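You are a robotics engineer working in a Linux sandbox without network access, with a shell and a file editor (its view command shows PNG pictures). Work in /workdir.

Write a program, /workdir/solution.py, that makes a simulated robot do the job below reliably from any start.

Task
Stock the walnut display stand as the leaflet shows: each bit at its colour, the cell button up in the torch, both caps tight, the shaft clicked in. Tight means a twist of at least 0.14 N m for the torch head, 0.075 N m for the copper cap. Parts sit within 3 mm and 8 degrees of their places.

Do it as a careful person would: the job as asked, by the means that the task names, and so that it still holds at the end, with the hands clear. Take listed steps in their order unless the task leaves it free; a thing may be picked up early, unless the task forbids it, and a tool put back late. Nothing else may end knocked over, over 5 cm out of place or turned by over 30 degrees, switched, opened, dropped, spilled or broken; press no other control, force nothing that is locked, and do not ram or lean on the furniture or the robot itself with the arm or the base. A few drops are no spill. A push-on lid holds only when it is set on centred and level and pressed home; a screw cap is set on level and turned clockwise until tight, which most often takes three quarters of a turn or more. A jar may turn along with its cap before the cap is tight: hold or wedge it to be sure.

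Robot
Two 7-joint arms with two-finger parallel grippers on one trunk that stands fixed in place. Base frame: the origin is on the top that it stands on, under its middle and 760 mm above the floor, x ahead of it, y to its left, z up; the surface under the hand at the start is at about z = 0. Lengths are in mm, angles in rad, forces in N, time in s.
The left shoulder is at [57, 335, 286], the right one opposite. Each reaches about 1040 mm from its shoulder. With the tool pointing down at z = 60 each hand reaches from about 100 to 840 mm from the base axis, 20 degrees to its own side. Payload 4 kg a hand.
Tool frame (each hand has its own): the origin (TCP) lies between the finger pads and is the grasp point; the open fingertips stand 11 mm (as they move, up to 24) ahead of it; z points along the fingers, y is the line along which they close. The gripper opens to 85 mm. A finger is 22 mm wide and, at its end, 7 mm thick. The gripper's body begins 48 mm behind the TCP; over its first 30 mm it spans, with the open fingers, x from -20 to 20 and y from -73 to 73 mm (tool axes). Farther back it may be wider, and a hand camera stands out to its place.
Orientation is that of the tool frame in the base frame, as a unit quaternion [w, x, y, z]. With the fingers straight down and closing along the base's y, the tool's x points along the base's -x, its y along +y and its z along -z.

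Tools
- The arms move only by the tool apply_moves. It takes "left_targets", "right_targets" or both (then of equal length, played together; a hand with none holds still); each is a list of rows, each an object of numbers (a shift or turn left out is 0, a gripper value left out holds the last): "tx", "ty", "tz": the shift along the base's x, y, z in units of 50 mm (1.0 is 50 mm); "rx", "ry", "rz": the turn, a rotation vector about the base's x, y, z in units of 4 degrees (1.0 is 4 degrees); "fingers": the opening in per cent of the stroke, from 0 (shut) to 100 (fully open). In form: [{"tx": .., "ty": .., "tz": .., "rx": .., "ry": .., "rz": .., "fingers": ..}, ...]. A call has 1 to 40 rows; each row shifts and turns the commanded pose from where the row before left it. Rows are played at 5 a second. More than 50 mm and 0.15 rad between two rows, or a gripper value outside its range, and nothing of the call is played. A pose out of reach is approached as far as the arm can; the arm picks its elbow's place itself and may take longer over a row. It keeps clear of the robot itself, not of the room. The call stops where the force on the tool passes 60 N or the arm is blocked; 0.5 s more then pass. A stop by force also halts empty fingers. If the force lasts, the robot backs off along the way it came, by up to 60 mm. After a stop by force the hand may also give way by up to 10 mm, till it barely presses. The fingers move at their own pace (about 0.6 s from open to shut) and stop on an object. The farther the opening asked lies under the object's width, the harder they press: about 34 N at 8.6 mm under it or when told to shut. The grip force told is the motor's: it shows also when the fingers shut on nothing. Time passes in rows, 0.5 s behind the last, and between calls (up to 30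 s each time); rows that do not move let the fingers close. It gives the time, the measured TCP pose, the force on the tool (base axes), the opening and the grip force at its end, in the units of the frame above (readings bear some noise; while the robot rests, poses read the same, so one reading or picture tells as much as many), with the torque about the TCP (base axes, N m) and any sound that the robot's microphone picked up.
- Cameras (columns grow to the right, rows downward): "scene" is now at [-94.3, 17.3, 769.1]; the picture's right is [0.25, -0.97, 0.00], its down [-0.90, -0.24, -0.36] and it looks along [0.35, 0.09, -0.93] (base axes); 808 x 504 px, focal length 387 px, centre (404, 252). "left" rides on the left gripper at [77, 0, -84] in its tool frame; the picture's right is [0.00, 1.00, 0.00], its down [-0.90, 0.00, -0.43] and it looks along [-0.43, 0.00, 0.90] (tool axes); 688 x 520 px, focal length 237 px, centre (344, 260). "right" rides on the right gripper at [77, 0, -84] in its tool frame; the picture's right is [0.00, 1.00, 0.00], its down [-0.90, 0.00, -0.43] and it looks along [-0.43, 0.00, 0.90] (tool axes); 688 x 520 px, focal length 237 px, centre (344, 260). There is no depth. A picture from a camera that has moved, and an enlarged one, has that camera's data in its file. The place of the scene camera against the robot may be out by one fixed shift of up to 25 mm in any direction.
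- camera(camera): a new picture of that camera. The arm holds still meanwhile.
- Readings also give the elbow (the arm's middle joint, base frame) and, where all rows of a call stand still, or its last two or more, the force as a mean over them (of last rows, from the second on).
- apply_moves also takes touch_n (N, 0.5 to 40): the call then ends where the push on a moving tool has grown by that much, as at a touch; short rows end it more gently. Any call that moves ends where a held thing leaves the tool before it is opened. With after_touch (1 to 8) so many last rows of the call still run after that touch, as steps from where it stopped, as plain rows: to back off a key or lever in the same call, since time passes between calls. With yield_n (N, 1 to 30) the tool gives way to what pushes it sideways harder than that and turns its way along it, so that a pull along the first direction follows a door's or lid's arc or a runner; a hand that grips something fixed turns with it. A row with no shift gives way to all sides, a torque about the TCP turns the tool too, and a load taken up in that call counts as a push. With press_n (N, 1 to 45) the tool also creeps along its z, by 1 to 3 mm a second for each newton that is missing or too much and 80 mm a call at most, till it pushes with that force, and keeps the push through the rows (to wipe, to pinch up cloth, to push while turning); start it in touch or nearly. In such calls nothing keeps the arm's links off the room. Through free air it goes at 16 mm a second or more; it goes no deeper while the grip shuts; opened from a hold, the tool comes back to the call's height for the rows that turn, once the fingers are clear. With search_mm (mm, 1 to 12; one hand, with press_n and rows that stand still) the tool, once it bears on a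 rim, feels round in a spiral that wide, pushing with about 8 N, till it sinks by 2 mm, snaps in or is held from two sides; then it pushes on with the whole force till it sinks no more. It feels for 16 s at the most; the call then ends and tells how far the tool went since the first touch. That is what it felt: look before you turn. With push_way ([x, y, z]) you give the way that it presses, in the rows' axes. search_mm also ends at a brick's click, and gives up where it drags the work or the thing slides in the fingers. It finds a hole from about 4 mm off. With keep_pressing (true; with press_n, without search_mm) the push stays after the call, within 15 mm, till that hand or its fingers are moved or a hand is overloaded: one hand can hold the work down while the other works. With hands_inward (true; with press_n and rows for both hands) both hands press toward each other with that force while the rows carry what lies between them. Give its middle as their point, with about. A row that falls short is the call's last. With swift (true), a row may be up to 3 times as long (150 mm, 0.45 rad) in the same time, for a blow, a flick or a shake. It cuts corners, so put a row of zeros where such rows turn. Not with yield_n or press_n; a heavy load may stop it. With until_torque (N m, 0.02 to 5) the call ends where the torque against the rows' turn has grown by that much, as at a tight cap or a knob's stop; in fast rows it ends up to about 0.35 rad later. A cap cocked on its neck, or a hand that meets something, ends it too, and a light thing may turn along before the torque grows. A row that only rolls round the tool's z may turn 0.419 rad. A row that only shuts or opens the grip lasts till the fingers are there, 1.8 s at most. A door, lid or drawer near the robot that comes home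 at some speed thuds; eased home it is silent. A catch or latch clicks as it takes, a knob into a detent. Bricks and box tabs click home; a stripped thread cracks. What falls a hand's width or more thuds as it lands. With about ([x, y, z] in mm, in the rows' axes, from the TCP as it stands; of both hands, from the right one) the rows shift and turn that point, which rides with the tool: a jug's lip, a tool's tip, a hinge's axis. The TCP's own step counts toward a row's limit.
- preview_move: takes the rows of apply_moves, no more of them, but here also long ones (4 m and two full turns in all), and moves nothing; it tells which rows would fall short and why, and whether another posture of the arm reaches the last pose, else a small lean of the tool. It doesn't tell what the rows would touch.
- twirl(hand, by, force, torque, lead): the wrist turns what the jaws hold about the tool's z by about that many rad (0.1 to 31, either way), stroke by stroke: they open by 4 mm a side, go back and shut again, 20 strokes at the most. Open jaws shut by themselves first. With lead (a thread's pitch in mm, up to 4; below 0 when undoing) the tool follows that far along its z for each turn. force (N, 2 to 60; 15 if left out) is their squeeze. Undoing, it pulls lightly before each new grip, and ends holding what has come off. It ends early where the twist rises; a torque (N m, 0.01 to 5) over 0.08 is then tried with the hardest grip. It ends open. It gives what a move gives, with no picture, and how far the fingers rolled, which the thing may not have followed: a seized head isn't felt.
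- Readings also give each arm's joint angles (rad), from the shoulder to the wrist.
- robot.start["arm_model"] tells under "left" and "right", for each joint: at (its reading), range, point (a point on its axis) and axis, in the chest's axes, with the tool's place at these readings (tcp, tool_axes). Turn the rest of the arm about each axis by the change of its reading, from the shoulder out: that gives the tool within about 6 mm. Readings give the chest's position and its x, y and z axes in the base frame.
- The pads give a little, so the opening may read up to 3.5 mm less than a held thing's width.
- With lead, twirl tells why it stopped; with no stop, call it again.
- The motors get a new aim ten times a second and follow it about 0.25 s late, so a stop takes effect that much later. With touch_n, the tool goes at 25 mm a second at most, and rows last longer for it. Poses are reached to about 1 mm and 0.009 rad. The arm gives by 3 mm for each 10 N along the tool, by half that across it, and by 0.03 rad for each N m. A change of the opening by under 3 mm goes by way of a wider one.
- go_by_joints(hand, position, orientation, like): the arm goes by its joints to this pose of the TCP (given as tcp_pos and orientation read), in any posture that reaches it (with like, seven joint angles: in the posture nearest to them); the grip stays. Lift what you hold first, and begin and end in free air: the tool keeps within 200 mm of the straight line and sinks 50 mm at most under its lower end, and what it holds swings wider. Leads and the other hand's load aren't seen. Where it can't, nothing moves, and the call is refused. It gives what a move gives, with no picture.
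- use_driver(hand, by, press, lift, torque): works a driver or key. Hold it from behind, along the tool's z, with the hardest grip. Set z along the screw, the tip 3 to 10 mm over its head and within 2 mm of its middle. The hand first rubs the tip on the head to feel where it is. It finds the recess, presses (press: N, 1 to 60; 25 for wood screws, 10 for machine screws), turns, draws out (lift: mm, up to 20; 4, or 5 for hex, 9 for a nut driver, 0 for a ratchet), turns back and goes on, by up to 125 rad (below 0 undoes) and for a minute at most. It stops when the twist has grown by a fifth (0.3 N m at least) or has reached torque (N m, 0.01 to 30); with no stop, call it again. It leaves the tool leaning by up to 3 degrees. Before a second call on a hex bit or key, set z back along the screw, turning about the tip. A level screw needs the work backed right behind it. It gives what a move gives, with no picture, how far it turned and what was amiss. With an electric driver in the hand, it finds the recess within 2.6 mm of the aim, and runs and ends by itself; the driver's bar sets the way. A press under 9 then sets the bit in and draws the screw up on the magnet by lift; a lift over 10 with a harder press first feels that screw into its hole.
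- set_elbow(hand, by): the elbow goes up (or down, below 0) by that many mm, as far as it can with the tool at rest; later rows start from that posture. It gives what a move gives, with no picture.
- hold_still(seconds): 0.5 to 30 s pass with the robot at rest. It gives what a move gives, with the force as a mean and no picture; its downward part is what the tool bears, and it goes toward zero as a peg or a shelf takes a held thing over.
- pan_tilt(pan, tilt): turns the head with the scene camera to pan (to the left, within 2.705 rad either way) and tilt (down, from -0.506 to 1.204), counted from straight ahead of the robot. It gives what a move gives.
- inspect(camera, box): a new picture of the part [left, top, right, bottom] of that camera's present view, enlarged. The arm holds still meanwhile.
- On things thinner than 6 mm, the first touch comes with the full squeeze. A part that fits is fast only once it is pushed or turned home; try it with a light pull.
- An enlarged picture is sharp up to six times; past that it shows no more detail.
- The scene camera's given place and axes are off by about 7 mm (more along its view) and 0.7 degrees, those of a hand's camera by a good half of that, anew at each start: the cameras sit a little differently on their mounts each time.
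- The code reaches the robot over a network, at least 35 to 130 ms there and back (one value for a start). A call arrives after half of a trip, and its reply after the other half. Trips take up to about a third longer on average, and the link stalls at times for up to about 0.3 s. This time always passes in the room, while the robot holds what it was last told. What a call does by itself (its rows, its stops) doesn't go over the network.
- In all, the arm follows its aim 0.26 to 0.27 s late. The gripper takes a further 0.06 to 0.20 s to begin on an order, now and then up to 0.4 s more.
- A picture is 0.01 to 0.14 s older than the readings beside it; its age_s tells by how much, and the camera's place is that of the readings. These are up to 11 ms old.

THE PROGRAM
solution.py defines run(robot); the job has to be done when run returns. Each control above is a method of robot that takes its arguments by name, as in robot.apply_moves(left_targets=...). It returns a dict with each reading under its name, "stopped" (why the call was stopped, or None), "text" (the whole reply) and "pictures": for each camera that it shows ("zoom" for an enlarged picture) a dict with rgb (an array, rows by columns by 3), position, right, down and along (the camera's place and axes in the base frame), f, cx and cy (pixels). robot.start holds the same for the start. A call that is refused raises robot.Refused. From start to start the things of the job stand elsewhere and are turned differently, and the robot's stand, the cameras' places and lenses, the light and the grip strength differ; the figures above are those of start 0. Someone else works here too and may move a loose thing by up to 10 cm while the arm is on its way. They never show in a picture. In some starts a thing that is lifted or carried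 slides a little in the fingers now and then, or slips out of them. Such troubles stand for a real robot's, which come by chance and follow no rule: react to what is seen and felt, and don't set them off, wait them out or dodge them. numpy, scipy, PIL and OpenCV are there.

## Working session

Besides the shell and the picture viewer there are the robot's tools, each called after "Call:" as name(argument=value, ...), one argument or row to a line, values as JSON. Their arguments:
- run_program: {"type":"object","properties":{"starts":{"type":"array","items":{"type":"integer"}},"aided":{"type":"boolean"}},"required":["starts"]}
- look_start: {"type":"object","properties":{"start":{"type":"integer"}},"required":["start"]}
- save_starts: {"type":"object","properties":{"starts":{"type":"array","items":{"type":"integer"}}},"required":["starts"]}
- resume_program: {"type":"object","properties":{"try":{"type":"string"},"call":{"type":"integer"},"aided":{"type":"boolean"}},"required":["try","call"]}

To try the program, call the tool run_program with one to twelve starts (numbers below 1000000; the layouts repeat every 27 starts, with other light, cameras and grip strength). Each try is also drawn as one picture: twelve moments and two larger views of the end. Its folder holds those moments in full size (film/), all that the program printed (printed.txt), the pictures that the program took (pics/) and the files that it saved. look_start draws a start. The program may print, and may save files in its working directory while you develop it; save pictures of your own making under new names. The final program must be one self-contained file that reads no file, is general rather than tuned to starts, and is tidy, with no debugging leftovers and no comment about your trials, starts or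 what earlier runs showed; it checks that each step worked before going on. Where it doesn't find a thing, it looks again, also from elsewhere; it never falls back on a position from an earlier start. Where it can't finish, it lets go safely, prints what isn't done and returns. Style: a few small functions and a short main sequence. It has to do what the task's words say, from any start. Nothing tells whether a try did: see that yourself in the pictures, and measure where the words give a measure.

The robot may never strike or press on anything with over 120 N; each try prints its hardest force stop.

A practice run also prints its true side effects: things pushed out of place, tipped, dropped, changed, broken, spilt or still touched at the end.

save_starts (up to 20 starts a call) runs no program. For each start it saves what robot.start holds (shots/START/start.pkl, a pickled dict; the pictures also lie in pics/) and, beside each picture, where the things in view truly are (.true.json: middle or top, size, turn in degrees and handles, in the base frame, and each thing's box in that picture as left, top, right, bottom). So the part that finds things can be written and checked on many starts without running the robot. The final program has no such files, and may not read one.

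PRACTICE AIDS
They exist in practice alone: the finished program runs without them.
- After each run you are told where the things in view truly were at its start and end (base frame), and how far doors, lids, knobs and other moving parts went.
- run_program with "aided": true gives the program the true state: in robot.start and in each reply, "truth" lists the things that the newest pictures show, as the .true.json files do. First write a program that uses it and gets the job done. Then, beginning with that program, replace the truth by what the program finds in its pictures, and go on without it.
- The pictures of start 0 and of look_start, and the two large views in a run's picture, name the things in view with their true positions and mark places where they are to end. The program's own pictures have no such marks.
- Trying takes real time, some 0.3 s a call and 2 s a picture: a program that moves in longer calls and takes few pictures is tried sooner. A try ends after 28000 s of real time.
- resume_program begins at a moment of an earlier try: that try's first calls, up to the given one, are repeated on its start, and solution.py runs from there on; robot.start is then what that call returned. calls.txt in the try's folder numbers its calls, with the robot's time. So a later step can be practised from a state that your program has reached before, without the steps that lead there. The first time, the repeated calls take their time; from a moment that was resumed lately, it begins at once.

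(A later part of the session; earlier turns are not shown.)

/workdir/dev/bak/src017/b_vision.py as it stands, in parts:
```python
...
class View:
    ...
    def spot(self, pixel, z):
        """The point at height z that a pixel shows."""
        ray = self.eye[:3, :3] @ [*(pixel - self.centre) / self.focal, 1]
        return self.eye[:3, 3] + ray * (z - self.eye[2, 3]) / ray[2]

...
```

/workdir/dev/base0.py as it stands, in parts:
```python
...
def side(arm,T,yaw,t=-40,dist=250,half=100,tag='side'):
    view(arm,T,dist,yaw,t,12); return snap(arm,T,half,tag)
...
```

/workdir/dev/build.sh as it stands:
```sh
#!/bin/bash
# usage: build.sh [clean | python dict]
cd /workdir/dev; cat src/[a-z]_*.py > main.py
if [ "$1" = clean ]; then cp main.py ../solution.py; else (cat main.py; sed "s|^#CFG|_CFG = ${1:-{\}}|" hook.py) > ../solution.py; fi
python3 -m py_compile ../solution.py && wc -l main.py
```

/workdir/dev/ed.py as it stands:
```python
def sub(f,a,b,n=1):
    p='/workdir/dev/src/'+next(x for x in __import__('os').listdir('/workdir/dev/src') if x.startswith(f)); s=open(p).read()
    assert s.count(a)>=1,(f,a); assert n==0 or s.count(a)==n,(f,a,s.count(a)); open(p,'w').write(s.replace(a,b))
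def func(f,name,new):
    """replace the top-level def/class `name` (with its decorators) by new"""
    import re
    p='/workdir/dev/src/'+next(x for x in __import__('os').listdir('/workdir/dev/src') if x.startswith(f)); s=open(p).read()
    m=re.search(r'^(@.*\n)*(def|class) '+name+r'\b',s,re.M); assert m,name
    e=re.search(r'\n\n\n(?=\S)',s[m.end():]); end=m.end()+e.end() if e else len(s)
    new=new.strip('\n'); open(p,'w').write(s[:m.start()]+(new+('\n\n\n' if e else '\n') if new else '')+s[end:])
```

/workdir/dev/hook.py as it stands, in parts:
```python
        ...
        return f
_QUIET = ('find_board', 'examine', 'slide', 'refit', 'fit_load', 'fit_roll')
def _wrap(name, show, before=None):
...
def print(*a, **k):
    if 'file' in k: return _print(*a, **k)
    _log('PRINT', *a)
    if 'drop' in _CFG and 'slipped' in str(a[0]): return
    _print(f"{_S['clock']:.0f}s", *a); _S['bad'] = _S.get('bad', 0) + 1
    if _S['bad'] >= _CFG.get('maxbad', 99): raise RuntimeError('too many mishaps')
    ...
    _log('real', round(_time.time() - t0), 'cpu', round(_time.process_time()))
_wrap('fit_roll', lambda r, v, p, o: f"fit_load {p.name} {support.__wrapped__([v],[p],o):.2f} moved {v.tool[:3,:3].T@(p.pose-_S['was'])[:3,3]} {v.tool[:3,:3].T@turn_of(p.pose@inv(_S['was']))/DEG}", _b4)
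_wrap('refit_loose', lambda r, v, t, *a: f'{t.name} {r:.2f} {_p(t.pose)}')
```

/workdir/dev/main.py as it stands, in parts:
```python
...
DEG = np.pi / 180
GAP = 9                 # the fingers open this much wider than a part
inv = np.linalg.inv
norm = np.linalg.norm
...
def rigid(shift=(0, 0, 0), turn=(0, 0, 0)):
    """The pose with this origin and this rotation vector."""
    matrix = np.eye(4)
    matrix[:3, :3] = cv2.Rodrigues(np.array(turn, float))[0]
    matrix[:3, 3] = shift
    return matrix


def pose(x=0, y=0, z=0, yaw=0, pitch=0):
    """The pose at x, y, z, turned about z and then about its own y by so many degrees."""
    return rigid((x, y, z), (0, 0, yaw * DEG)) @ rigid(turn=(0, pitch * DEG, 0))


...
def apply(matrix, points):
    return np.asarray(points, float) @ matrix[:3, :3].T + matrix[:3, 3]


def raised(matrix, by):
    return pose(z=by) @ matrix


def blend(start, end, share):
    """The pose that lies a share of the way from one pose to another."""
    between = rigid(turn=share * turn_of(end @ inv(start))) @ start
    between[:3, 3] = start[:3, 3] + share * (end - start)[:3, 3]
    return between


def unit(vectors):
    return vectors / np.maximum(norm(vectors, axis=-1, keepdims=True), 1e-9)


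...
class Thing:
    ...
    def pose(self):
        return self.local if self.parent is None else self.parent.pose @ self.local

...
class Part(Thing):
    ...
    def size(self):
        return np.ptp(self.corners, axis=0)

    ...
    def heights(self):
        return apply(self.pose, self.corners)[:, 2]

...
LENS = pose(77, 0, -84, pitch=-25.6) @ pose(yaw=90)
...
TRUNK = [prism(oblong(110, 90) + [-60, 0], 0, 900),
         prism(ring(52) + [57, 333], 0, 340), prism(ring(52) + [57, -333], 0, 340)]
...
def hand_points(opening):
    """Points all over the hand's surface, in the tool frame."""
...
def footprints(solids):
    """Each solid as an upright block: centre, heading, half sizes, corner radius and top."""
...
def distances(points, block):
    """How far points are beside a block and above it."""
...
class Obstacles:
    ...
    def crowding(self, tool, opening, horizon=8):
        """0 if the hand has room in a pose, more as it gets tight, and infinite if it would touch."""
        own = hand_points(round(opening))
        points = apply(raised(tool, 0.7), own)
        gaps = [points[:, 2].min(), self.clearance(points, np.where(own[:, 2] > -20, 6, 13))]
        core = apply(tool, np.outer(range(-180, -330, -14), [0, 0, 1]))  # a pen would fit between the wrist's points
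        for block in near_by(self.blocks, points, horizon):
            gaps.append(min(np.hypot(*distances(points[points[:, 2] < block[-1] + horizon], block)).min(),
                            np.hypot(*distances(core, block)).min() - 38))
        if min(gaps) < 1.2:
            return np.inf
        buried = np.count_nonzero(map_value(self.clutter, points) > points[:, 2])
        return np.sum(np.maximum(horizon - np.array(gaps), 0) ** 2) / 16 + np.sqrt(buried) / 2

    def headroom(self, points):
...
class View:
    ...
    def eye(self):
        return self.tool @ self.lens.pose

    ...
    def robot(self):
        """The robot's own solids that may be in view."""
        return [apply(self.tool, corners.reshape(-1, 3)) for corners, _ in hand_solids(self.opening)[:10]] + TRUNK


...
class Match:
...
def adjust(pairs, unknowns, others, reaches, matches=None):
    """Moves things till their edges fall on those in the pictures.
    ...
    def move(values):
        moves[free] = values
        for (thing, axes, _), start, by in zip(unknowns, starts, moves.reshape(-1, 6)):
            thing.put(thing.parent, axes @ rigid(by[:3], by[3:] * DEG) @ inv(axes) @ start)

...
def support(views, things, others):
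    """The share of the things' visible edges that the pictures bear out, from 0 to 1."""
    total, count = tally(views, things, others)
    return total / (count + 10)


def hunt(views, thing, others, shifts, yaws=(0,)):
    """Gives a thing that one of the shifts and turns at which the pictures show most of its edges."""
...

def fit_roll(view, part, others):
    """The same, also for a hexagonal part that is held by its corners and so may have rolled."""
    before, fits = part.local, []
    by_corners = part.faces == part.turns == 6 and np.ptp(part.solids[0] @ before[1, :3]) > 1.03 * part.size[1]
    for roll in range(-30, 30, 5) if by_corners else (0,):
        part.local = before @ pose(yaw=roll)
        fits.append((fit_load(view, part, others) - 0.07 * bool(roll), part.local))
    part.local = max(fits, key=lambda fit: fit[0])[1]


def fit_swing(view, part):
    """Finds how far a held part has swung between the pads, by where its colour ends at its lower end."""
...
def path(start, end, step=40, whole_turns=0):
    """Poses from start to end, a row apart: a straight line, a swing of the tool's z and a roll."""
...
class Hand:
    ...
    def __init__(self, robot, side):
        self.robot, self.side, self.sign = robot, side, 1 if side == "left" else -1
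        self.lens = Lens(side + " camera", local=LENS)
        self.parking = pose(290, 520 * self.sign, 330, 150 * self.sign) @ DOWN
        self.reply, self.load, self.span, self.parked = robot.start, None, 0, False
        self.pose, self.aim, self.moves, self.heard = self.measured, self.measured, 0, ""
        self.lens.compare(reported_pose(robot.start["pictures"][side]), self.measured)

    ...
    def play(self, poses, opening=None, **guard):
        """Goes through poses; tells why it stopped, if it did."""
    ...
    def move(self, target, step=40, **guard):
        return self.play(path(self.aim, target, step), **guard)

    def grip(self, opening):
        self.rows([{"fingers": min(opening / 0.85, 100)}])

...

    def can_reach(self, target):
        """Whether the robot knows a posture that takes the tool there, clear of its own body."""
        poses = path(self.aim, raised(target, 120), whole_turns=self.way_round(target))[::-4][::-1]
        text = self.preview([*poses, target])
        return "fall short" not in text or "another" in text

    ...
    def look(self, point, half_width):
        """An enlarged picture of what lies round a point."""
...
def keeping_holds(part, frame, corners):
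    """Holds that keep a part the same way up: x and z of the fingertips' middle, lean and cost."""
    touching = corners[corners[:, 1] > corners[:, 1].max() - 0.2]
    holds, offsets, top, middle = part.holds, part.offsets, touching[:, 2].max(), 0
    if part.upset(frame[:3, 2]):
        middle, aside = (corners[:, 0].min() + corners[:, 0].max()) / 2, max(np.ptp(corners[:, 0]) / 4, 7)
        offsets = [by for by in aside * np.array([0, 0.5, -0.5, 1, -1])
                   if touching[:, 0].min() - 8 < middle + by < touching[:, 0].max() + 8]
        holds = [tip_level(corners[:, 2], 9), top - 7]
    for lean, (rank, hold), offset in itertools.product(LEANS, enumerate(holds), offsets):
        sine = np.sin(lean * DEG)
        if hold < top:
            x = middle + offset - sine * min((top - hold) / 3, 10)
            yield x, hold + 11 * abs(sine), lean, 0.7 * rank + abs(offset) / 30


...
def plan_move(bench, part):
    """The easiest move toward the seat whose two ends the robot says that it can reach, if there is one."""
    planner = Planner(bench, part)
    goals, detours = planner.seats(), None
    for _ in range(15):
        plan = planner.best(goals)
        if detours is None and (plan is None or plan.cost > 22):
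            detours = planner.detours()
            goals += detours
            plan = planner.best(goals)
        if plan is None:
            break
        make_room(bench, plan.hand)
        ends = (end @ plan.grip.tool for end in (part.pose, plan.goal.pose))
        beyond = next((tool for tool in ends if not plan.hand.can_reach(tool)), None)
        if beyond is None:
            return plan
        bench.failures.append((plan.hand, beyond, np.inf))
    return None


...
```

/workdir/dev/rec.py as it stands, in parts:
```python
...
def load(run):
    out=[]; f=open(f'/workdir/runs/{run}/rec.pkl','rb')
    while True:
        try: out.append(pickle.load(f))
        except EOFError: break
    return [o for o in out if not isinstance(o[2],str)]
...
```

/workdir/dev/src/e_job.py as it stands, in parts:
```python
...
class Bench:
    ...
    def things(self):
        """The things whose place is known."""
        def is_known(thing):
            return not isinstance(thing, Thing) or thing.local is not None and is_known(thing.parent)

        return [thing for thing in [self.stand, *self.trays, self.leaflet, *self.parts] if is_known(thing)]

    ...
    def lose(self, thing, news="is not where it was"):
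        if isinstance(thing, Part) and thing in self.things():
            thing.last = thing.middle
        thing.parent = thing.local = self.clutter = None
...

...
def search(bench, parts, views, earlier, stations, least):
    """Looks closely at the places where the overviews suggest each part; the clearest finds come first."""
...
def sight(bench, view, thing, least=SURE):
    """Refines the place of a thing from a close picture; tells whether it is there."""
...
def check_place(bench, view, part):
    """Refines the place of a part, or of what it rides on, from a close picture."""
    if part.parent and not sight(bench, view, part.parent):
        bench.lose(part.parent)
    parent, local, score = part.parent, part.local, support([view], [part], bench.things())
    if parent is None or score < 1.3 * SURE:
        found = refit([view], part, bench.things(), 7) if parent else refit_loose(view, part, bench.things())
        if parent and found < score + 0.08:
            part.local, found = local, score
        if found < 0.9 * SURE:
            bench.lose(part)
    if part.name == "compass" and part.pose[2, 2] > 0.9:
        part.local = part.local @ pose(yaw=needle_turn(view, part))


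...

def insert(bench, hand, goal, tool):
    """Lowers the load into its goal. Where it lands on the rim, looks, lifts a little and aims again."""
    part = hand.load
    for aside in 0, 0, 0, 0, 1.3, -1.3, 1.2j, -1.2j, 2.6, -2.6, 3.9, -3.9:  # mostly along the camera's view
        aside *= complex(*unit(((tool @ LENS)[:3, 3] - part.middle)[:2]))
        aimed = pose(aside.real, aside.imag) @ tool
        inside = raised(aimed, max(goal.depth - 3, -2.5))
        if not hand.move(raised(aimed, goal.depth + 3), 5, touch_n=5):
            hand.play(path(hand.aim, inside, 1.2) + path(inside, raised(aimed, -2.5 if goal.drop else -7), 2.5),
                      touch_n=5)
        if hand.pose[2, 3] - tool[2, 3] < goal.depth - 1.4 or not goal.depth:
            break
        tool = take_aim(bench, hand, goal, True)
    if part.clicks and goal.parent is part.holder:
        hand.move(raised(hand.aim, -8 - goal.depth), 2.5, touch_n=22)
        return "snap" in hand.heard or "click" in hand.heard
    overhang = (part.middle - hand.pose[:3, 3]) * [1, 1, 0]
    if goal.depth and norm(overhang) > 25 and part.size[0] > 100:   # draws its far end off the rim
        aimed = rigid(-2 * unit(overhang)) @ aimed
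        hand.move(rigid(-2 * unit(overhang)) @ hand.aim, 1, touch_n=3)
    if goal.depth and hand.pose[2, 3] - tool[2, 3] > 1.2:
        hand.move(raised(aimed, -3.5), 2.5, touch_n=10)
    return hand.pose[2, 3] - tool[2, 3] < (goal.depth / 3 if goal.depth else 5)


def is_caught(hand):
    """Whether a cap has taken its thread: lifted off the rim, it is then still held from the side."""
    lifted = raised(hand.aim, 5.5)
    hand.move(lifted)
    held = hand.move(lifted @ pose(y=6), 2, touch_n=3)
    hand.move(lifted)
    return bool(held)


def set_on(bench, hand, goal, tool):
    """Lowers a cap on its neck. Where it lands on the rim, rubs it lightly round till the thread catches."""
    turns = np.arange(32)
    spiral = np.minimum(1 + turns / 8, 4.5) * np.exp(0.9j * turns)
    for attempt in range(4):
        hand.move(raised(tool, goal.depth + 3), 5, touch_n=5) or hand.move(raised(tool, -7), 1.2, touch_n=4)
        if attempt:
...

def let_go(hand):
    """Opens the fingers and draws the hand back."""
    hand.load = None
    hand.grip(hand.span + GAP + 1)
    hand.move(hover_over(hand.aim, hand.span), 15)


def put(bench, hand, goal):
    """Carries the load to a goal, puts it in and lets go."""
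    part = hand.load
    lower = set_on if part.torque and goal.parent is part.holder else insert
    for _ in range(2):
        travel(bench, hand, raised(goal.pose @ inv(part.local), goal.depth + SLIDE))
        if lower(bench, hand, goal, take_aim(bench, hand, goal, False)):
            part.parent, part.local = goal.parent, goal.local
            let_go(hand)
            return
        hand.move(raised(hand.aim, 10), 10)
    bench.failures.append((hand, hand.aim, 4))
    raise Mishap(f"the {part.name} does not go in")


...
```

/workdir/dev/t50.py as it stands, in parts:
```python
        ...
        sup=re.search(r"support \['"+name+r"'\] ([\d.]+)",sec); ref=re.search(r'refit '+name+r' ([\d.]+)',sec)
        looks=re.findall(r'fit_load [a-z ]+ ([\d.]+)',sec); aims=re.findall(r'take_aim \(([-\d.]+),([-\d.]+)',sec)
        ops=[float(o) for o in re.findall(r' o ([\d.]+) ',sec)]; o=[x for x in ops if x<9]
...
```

```bash
cd /workdir/dev; for x in "026_start140 red" "024_start101 orange" "024_start72 white" "023_start78 blue"; do set -- $x; echo "== $x"; W=150 ./lg $1 | awk -v n="===== $2 bit" 'index($0,n){f=1} f{print} f&&/ insert /{exit}' | grep -E "plan_move|TOUCH|fit_swing|take_aim|slide|refit" | sed -E 's/^\[[0-9]+ [0-9.]+\] //; s/\{.touch_n.: [0-9]+\} //; s/ o [0-9.]+ j7.*//; s/take_aim/aim/; s/ bit moved//' | awk '/^refit bit rail/{r=$5; next} /^aim/{print $0, "rail", r; next} {print}' | paste -sd' ' | sed -E 's/ ([lr] [0-9]+ \[)/\n\1/g' | cut -c1-330; done
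```

```text
== 026_start140 red
plan_move red bit left cost 4.8 pick(248.6,225.6,50.5 z>153 t165.0 r180) put(272.0,-95.3,74.5 z>149 t165.0 r180) span 6.3 to bit rail drop slide grey tray 0.48 (266.0,229.0,0.0 y-87.3 t0.0) refit red bit 0.41 (241.7,229.0,5.0 y-80.6 t0.0) slide stand 0.71 (195.4,-11.1,0.0 y118.4 t0.0) aim (272.1,-95.0,74.8 z>149 t164.9 r-180) ra
l 12 [271.2,-94.4,87.8] F [-0.5,0.6,-0.5] aim (272.2,-95.4,74.8 z>149 t164.9 r-179) rail (244.9,-45.2,26.0
l 13 [271.8,-95.5,87.7] F [-0.1,-0.1,0.5] fit_swing red [0.25 0. 0.05] aim (272.1,-95.5,74.9 z>149 t165.6 r-179) rail (244.9,-45.1,26.0
l 13 [271.9,-95.6,87.7] F [-0.6,-0.3,-0.3] fit_swing red [0.25 0. 0.05] aim (272.2,-95.5,74.9 z>149 t166.2 r-180) rail (244.8,-45.0,26.0
l 12 [271.7,-96.2,87.9] F [0.0,0.6,0.7] fit_swing red [ 0.51 -0. 0.08] aim (272.1,-95.5,75.0 z>149 t167.4 r-179) rail (244.8,-44.9,26.0
l 12 [271.7,-94.7,87.9] F [0.4,1.0,0.5] aim (272.4,-95.7,75.1 z>149 t167.3 r-180) rail (244.9,-45.1,26.0
l 13 [273.8,-96.5,87.5] F [-0.1,0.1,-0.4] fit_swing red [1.79 0. 0.15] aim (272.2,-95.6,75.3 y-31.7 t171.0) rail (244.9,-45.0,26.0
l 12 [270.6,-96.8,88.1] F [-0.1,0.3,1.0] aim (272.2,-96.1,75.3 y-31.7 t170.9) rail (244.8,-45.3,26.0
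l 12 [273.3,-95.4,88.0] F [0.3,-0.3,0.7] fit_swing red [ 1.54 -0. 0.04] aim (271.5,-95.5,75.4 y-31.7 t173.7) rail (244.7,-45.1,26.0
l 12 [269.4,-93.9,87.9] F [-0.5,-0.6,-0.2] fit_swing red [-1.28 -0. -0.04] aim (271.8,-95.6,75.3 y-31.7 t171.2) rail (244.5,-45.0,26.0
l 13 [274.0,-97.4,87.9] F [-0.7,-0.9,0.7] fit_swing red [-3.32 0. -0.35] aim (273.5,-96.4,75.0 z>150 t164.9 r-178) rail (244.8,-44.9,26.0
l 13 [269.2,-93.9,74.5] F [0.1,-0.4,0.7]
== 024_start101 orange
plan_move orange bit left cost 13.7 pick(250.8,339.4,55.6 z>-150 t138.0 r180) put(169.7,223.9,79.6 z>73 t138.0 r180) span 6.4 to bit rail  slide grey tray 0.52 (223.2,375.0,0.0 y-89.9 t0.0) slide stand 0.69 (193.0,150.5,0.0 y-92.8 t0.0) aim (169.3,223.5,79.6 z>72 t138.0 r-180) rail (169.6,205.6,26.0
l 13 [169.4,223.9,92.7] F [0.3,-0.6,0.5] fit_swing orange [0.41 0. 0.3 ] aim (169.6,224.0,79.7 z>73 t139.1 r-180) rail (169.6,205.8,26.0
l 13 [169.9,224.1,92.8] F [0.0,-0.2,1.2] aim (169.5,224.0,79.7 z>72 t139.1 r-180) rail (169.5,205.7,26.0
l 12 [169.3,223.3,92.9] F [0.2,-0.8,-0.4] aim (169.4,223.7,79.7 z>72 t139.1 r-180) rail (169.1,205.2,26.0
l 12 [169.6,224.6,92.7] F [0.1,0.2,-0.3] fit_swing orange [-0.41 -0. -0.3 ] aim (169.1,223.5,79.6 z>73 t138.5 r-180) rail (169.0,205.3,26.0
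l 12 [167.7,222.5,92.4] F [-0.4,-0.9,-0.4] fit_swing orange [-1.21 -0. -0.94] aim (169.0,223.2,79.2 z>73 t136.5 r-179) rail (169.0,205.0,26.0
l 12 [169.5,225.3,92.0] F [-0.1,0.0,-0.8] fit_swing orange [-0.79 0. -0.65] aim (168.2,223.2,78.9 z>73 t135.2 r-179) rail (168.6,205.3,26.0
l 12 [169.2,222.1,91.3] F [-0.7,-0.6,1.1] aim (168.5,223.2,78.9 z>73 t135.2 r-179) rail (168.9,205.0,26.0
l 12 [167.3,224.4,91.5] F [0.1,-0.1,-0.5] fit_swing orange [-0.19 0. -0.17] aim (168.1,223.4,78.9 z>73 t134.6 r-179) rail (168.4,205.1,26.0
l 12 [167.1,220.6,90.9] F [-0.3,-0.9,0.2] fit_swing orange [-1.13 0. -1.03] aim (167.9,222.7,78.4 z>73 t132.4 r-180) rail (168.4,205.0,26.0
l 13 [167.8,225.0,90.1] F [-0.4,-0.1,0.3] aim (167.9,223.1,78.4 z>73 t132.2 r-180) rail (168.5,205.4,26.0
l 13 [167.5,219.9,90.3] F [-0.6,0.2,0.5] aim (167.8,223.2,78.4 z>73 t132.0 r-180) rail (168.3,205.5,26.0
l 12 [169.0,226.4,89.8] F [-1.0,-0.8,-0.8]
l 6 [169.1,227.3,79.4] F [0.1,-0.3,0.7]
== 024_start72 white
plan_move white bit left cost 2.7 pick(255.4,181.0,50.5 z>150 t165.0 r0) put(238.1,-7.3,74.5 z>70 t165.0 r0) span 6.4 to bit rail drop 0 slide grey tray 0.56 (272.4,224.5,0.0 y-89.6 t0.0) slide stand 0.63 (261.9,-12.0,0.0 y-109.5 t0.0) aim (238.3,-7.8,72.8 z>71 t165.2 r0) rail (255.3,47.8,26.0 fit_swing white [-2.79 -0. 0.44] ai
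== 023_start78 blue
plan_move blue bit right cost 4.6 pick(238.6,324.0,48.5 y29.4 t180.0) put(175.1,61.6,72.5 y72.6 t180.0) span 6.4 to bit rail drop 0 slide grey tray 0.62 (223.1,323.9,0.0 y-90.6 t0.0) slide stand 0.73 (158.0,89.0,0.0 y72.5 t0.0) aim (175.5,61.3,72.8 y72.6 t180.0) rail (168.4,30.5,26.0
r 12 [175.5,60.5,85.7] F [0.2,0.6,0.4] fit_swing blue [-5.09 0. -0.49] aim (176.3,64.6,72.5 z>-107 t169.6 r-180) rail (168.4,31.3,26.0
r 12 [176.2,64.8,85.1] F [-0.4,-0.5,0.3] fit_swing blue [0.51 0. 0.08] aim (176.4,64.7,72.5 y72.5 t171.0) rail (168.5,31.3,26.0
r 12 [176.1,64.7,85.3] F [-0.2,-0.2,1.2] aim (176.3,64.8,72.6 y72.6 t170.9) rail (168.4,31.2,26.0
r 12 [176.2,64.4,85.1] F [0.7,-0.8,0.7] aim (176.4,64.9,72.6 y72.6 t171.0) rail (168.4,31.3,26.0
r 12 [176.3,65.5,85.1] F [-0.3,-0.2,1.0] aim (176.3,64.8,72.6 y72.5 t171.0) rail (168.3,31.1,26.0
r 12 [178.3,64.9,85.1] F [-0.2,-0.2,1.0] fit_swing blue [2.81 0. 0.23] aim (175.8,63.4,72.7 y72.5 t176.8) rail (168.3,31.1,26.0
r 12 [176.3,64.2,84.5] F [-0.3,-0.5,-0.7] fit_swing blue [-4.58 -0. -0.5 ] aim (176.5,66.0,72.4 z>-107 t167.6 r-179) rail (168.3,31.3,26.0
r 13 [174.5,67.3,84.7] F [0.1,0.5,1.0] fit_swing blue [ 4.58 -0. 0.47] aim (175.9,63.7,72.8 y72.6 t176.9) rail (168.5,31.2,26.0
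r 13 [174.4,63.1,85.7] F [0.1,0.2,1.8] aim (175.8,63.8,72.8 y72.6 t176.9) rail (168.3,31.4,26.0
r 12 [176.0,62.9,85.2] F [0.2,-0.4,0.6] fit_swing blue [-4.57 -0. -0.56] aim (176.6,65.4,72.4 z>-106 t167.3 r-179) rail (168.4,30.9,26.0
r 7 [176.0,62.5,72.5] F [-0.6,0.6,-0.6]
```

```bash
cd /workdir/dev; python3 - <<'E'
from ed import *
# 1, 2: more margin at the robot's body
sub('d',"""        sine = np.sin(lean * DEG)
        if hold < top:
            x = middle + offset - sine * min((top - hold) / 3, 10)
            yield x, hold + 11 * abs(sine), lean, 0.7 * rank + abs(offset) / 30
""","""        sine, cost = np.sin(lean * DEG), 0.7 * rank + abs(offset) / 30
        if hold < top:
            yield middle + offset - sine * min((top - hold) / 3, 10), hold + 11 * abs(sine), lean, cost
        if hold < top - 17 and abs(lean) > 40:  # a shallower hold for tight places
            yield middle + offset, hold + 11 * abs(sine), lean, cost + 1.5
""")
sub('a',"""        return np.sum(np.maximum(horizon - np.array(gaps), 0) ** 2) / 16 + np.sqrt(buried) / 2
""","""        lacks = np.maximum(horizon - np.array(gaps), 0)
        return np.sum(lacks ** 2) / 16 + lacks[1] + np.sqrt(buried) / 2
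""")
# 3
sub('c','''    def can_reach(self, target):
        """Whether the robot knows a posture that takes the tool there, clear of its own body."""
''','''    def can_reach(self, target, opening=85):
        """Whether the robot knows a posture that takes the tool there, clear of its own body."""
        if self.opening > opening + 3 and distances(target[None, :3, 3], footprints(TRUNK).T)[0].min() < 90:
            self.grip(opening)  # the preview goes by the fingers as they are
''')
sub('d',"not plan.hand.can_reach(tool))","not plan.hand.can_reach(tool, plan.grip.span + GAP))")
sub('d',"bench.failures.append((plan.hand, beyond, np.inf))","bench.failures.append((plan.hand, beyond, 100))")
# 4
sub('e',"""        if parent and found < score + 0.08:
            part.local, found = local, score
""","""        if parent and (found < score + 0.08 or local[2, 3] < 10):   # what stands in a hole cannot shift
            part.local, found = local, max(score, found - 0.08)
""")
# 5
func('b','fit_load','''
def fit_load(view, part, others, may_slide):
    """Fits a held part that may have swung a little, or slid down, between the pads; gives its support."""
    before, across = part.local, view.tool[:3, 1]
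    along = unit([0, 0, 1] - across[2] * across)
    axes = rigid(view.tool[:3, 3])
    axes[:3, :3] = np.c_[np.cross(across, along), across, along]
    gripped = part.heights.max() - apply(view.tool, hand_points(view.opening))[:, 2].min()

    def fit(spread):
        adjust([(view, part)], [(part, axes, (0.4, 0.2, spread, 0.2, 0.4, 0))], others, (1.2, 0.8))
        return support([view], [part], others)

    score = fit(0.2)
    steady, part.local = blend(before, part.local, 0.6), before
    hunt([view], part, others, np.outer(np.arange(4, -np.clip(gripped, 4, 45), -0.5), along))
    if not may_slide or fit(1) < score + 0.1:
        part.local = steady
    return support([view], [part], others)
''')
sub('b',"def fit_roll(view, part, others):","def fit_roll(view, part, others, may_slide):")
sub('b',"fits.append((fit_load(view, part, others) - 0.07","fits.append((fit_load(view, part, others, may_slide) - 0.07")
sub('c',"""        self.reply, self.load, self.span, self.parked = robot.start, None, 0, False
""","""        self.reply, self.parked = robot.start, False
        self.load, self.hold, self.span = None, None, 0     # the part held; its pose and width as it was gripped
""")
sub('e',"""    hand.load, hand.span, hand.heard = part, hand.opening, \"\"""","""    hand.load, hand.hold, hand.span, hand.heard = part, part.local, hand.opening, \"\"""")
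func('e','take_aim','''
def take_aim(bench, hand, goal, slid=None):
    """Looks at the load and the goal together; gives the tool's pose that puts the one in the other.

    slid is how much farther down than thought the load hangs, if a touch on the goal's rim has told that.
    """
    part, is_first = hand.load, slid is None
    mouth = apply(goal.pose, part.centre)
    mouth[2] = apply(goal.pose, part.corners)[:, 2].min() + goal.depth
    view = hand.look(mouth + [0, 0, 18], 100) if is_first else hand.look(mouth + [0, 0, 8], 50)
    if goal.parent and unit(view.eye[:3, 3] - mouth)[2] > 0.5:
        board = goal.parent.parent or goal.parent
        if is_first and not sight(bench, view, board):
            bench.lose(board)
        if goal.parent is not board:
            sight(bench, view, goal.parent)
    if not is_first and abs(slid) > 2:
        part.put(hand, raised(part.pose, -slid))
    fit_roll(view, part, bench.things(), is_first)
    if not is_first:
        fit_swing(view, part)
    return goal.pose @ inv(part.local)


def is_caught(hand, lift, reach):
    """Whether the load is in its hole or on its thread: lifted off any rim, it is then still held from the side."""
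    lifted = raised(hand.aim, lift)
    hand.move(lifted)
    held = hand.move(lifted @ pose(y=reach), reach / 3, touch_n=3)
    hand.move(lifted)
    return bool(held)


def press_home(hand, tool):
    """Presses on with a load that has begun to go in; a long one has its far end drawn off the rim first."""
    overhang = (hand.load.middle - hand.pose[:3, 3]) * [1, 1, 0]
    if norm(overhang) > 25 and hand.load.size[0] > 100:
        tool = rigid(-2 * unit(overhang)) @ tool
        hand.move(rigid(-2 * unit(overhang)) @ hand.aim, 1, touch_n=3)
    if hand.pose[2, 3] - tool[2, 3] > 1.2:
        hand.move(raised(tool, -3.5), 2.5, touch_n=10)


def has_gone_in(hand, goal, tool):
    """Whether the load is in its goal; if that rests on its having slid in the fingers, it is tried by feel."""
    if hand.pose[2, 3] - min(tool[2, 3], (goal.pose @ inv(hand.hold))[2, 3]) < goal.depth / 3:
        return True
    if not is_caught(hand, 2, 4.5):
        return False
    hand.move(raised(hand.aim, -6), 2, touch_n=8)
    return True


def click_in(hand, goal):
    hand.move(raised(hand.aim, -8 - goal.depth), 2.5, touch_n=22)
    return "snap" in hand.heard or "click" in hand.heard
''')
s=open('src/e_job.py').read()
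a=s.index('def insert('); b=s.index('def let_go(')
s=s[:a]+'''def insert(bench, hand, goal, tool):
    """Lowers the load into its goal. Where it lands on the rim, looks, lifts a little and aims again."""
    part = hand.load
    for aside in 0, 0, 0, 1.3, -1.3, 1.2j, -1.2j, 2.6, -2.6, 3.9, -3.9:  # mostly along the camera's view
        aside *= complex(*unit(((tool @ LENS)[:3, 3] - part.middle)[:2]))
        aimed = pose(aside.real, aside.imag) @ tool
        inside = raised(aimed, max(goal.depth - 3, -2.5))
        if not hand.move(raised(aimed, goal.depth + 3), 5, touch_n=5):
            hand.play(path(hand.aim, inside, 1.2) + path(inside, raised(aimed, -2.5 if goal.drop else -7), 2.5),
                      touch_n=5)
        if hand.pose[2, 3] - tool[2, 3] < goal.depth - 1.4:
            press_home(hand, aimed)
        short = hand.pose[2, 3] - tool[2, 3]
        if has_gone_in(hand, goal, tool):
            return click_in(hand, goal) if part.clicks and goal.parent is part.holder else True
        tool = take_aim(bench, hand, goal, short - goal.depth)
    return False


def set_on(bench, hand, goal, tool):
    """Lowers a cap on its neck. Where it lands on the rim, rubs it lightly round till the thread catches."""
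    turns = np.arange(32)
    spiral = np.minimum(1 + turns / 8, 4.5) * np.exp(0.9j * turns)
    for attempt in range(4):
        hand.move(raised(tool, goal.depth + 3), 5, touch_n=5) or hand.move(raised(tool, -7), 1.2, touch_n=4)
        short = hand.pose[2, 3] - tool[2, 3]
        if attempt:
            pressed = raised(hand.aim, -1.2)
            hand.play([pose(spot.real, spot.imag) @ pressed for spot in spiral] + [pressed])
        if is_caught(hand, 5.5, 6):
            return bool(hand.move(raised(tool, -7), 2, touch_n=4))
        tool = take_aim(bench, hand, goal, short - goal.depth)
    return False


def set_down(_bench, hand, goal, tool):
    """Lowers the load till it touches the table."""
    lowest = raised(tool, min((goal.pose @ inv(hand.hold) - tool)[2, 3], 0) - 7)
    hand.move(raised(tool, 3), 5, touch_n=5) or hand.move(lowest, 1.5, touch_n=5)
    return hand.pose[2, 3] - tool[2, 3] < 5


'''+s[b:]
open('src/e_job.py','w').write(s)
sub('e',"lower = set_on if part.torque and goal.parent is part.holder else insert","lower = set_on if part.torque and goal.parent is part.holder else insert if goal.depth else set_down")
sub('e',"take_aim(bench, hand, goal, False)","take_aim(bench, hand, goal)")
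E
grep -n "def is_caught" src/e_job.py; sed -i "s/_wrap('fit_roll', lambda r, v, p, o:/_wrap('fit_roll', lambda r, v, p, o, *a:/" hook.py; ./build.sh "{'maxbad':10}"
cat > t51.py <<'E'
import re,glob,numpy as np,collections
R=collections.defaultdict(list)
for f in glob.glob('/workdir/runs/02[346]_start*/log.txt'):
    L=open(f).read().split('\n'); part=None
    for i,l in enumerate(L):
        m=re.search(r'===== (.*)',l)
        if m: part=m[1]
        m=re.search(r'take_aim \(([-\d.]+),([-\d.]+),([-\d.]+)',l)
        if m and part in('copper cap','torch head','extension shaft'):
            t=next((x for x in L[i+1:i+3] if 'TOUCH' in x),None)
            if not t: continue
            z=float(re.search(r'\} \[[-\d.]+, [-\d.]+, ([-\d.]+)',t)[1])-float(m[3])
            c=next((x for x in L[i+1:i+7] if "'touch_n': 3}" in x),'')
            R[part,'TOUCH' in c].append(z)
for k,v in R.items(): print(k,len(v),np.sort(v).round(1)[::max(len(v)//20,1)])
E
python3 t51.py
```

```text
405:def is_caught(hand, lift, reach):
2112 main.py
('copper cap', True) 30 [0.2 0.4 0.6 0.6 0.7 0.7 0.8 0.8 0.8 0.8 0.8 0.9 0.9 1.  1.1 1.1 1.1 1.3
 1.3 2.  2.3 2.4 2.5 2.6 2.6 2.9 2.9 3.  3.1 3.2]
('torch head', False) 19 [1.2 1.3 1.6 1.8 1.9 1.9 2.  2.2 2.3 2.3 2.3 2.4 2.4 2.5 2.5 2.7 2.8 4.3
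 6.9]
('torch head', True) 30 [-0.4 -0.4 -0.2 -0.1 -0.1  0.1  0.1  0.1  0.2  0.3  0.4  0.4  0.5  0.5
  0.6  1.1  1.3  1.4  1.6  1.6  1.8  1.9  1.9  2.   2.   2.1  2.2  2.2
  2.3  2.4]
('extension shaft', False) 32 [-0.6 -0.6 -0.6 -0.6 -0.5 -0.5 -0.5 -0.4 -0.4 -0.3 -0.3 -0.3 -0.3 -0.3
 -0.2 -0.2 -0.2 -0.2 -0.1 -0.1 -0.1 -0.1 -0.1  0.   0.1  0.2  0.2  0.7
  1.2  1.3 13.8 14. ]
('copper cap', False) 22 [2.4 2.4 2.5 2.5 2.6 2.6 2.7 2.7 2.7 2.7 2.8 2.8 2.8 2.9 2.9 3.  3.1 3.2
 3.4 3.5 3.6 3.6]
```

```bash
cd /workdir/dev && ls && cp -r src bak/src028 && wc -l src/*.py && cat build.sh
```

```text
a.py
ba0.py
ba1.py
bak
base0.py
build.sh
cal0.pkl
cal0.py
cands.pkl
ed.py
fitmodel.py
hook.py
lg
lh
main.py
mont.py
rec.py
src
st.py
t1.py
t10.py
t11.py
t12.py
t13.py
t14.py
t15.py
t16.py
t17.py
t18.py
t1b.py
t2.py
t20.py
t21.py
t22.py
t23.py
t24.py
t25.py
t26.py
t27.py
t28.py
t29.py
t3.py
t30.py
t31.py
t32.py
t33.py
t34.py
t35.py
t36.py
t37.py
t4.py
t40.py
t41.py
t42.py
t43.py
t44.py
t45.py
t46.py
t47.py
t48.py
t49.py
t5.py
t50.py
t51.py
t6.py
t7.py
t8.py
t9.py
tools.py
truth.pkl
x_cap.py
x_peck.py
x_prev.py
x_reach.py
x_shove.py
   441 src/a_model.py
   623 src/b_vision.py
   200 src/c_motion.py
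   242 src/d_plan.py
   606 src/e_job.py
  2112 total
#!/bin/bash
# usage: build.sh [clean | python dict]
cd /workdir/dev; cat src/[a-z]_*.py > main.py
if [ "$1" = clean ]; then cp main.py ../solution.py; else (cat main.py; sed "s|^#CFG|_CFG = ${1:-{\}}|" hook.py) > ../solution.py; fi
python3 -m py_compile ../solution.py && wc -l main.py
```

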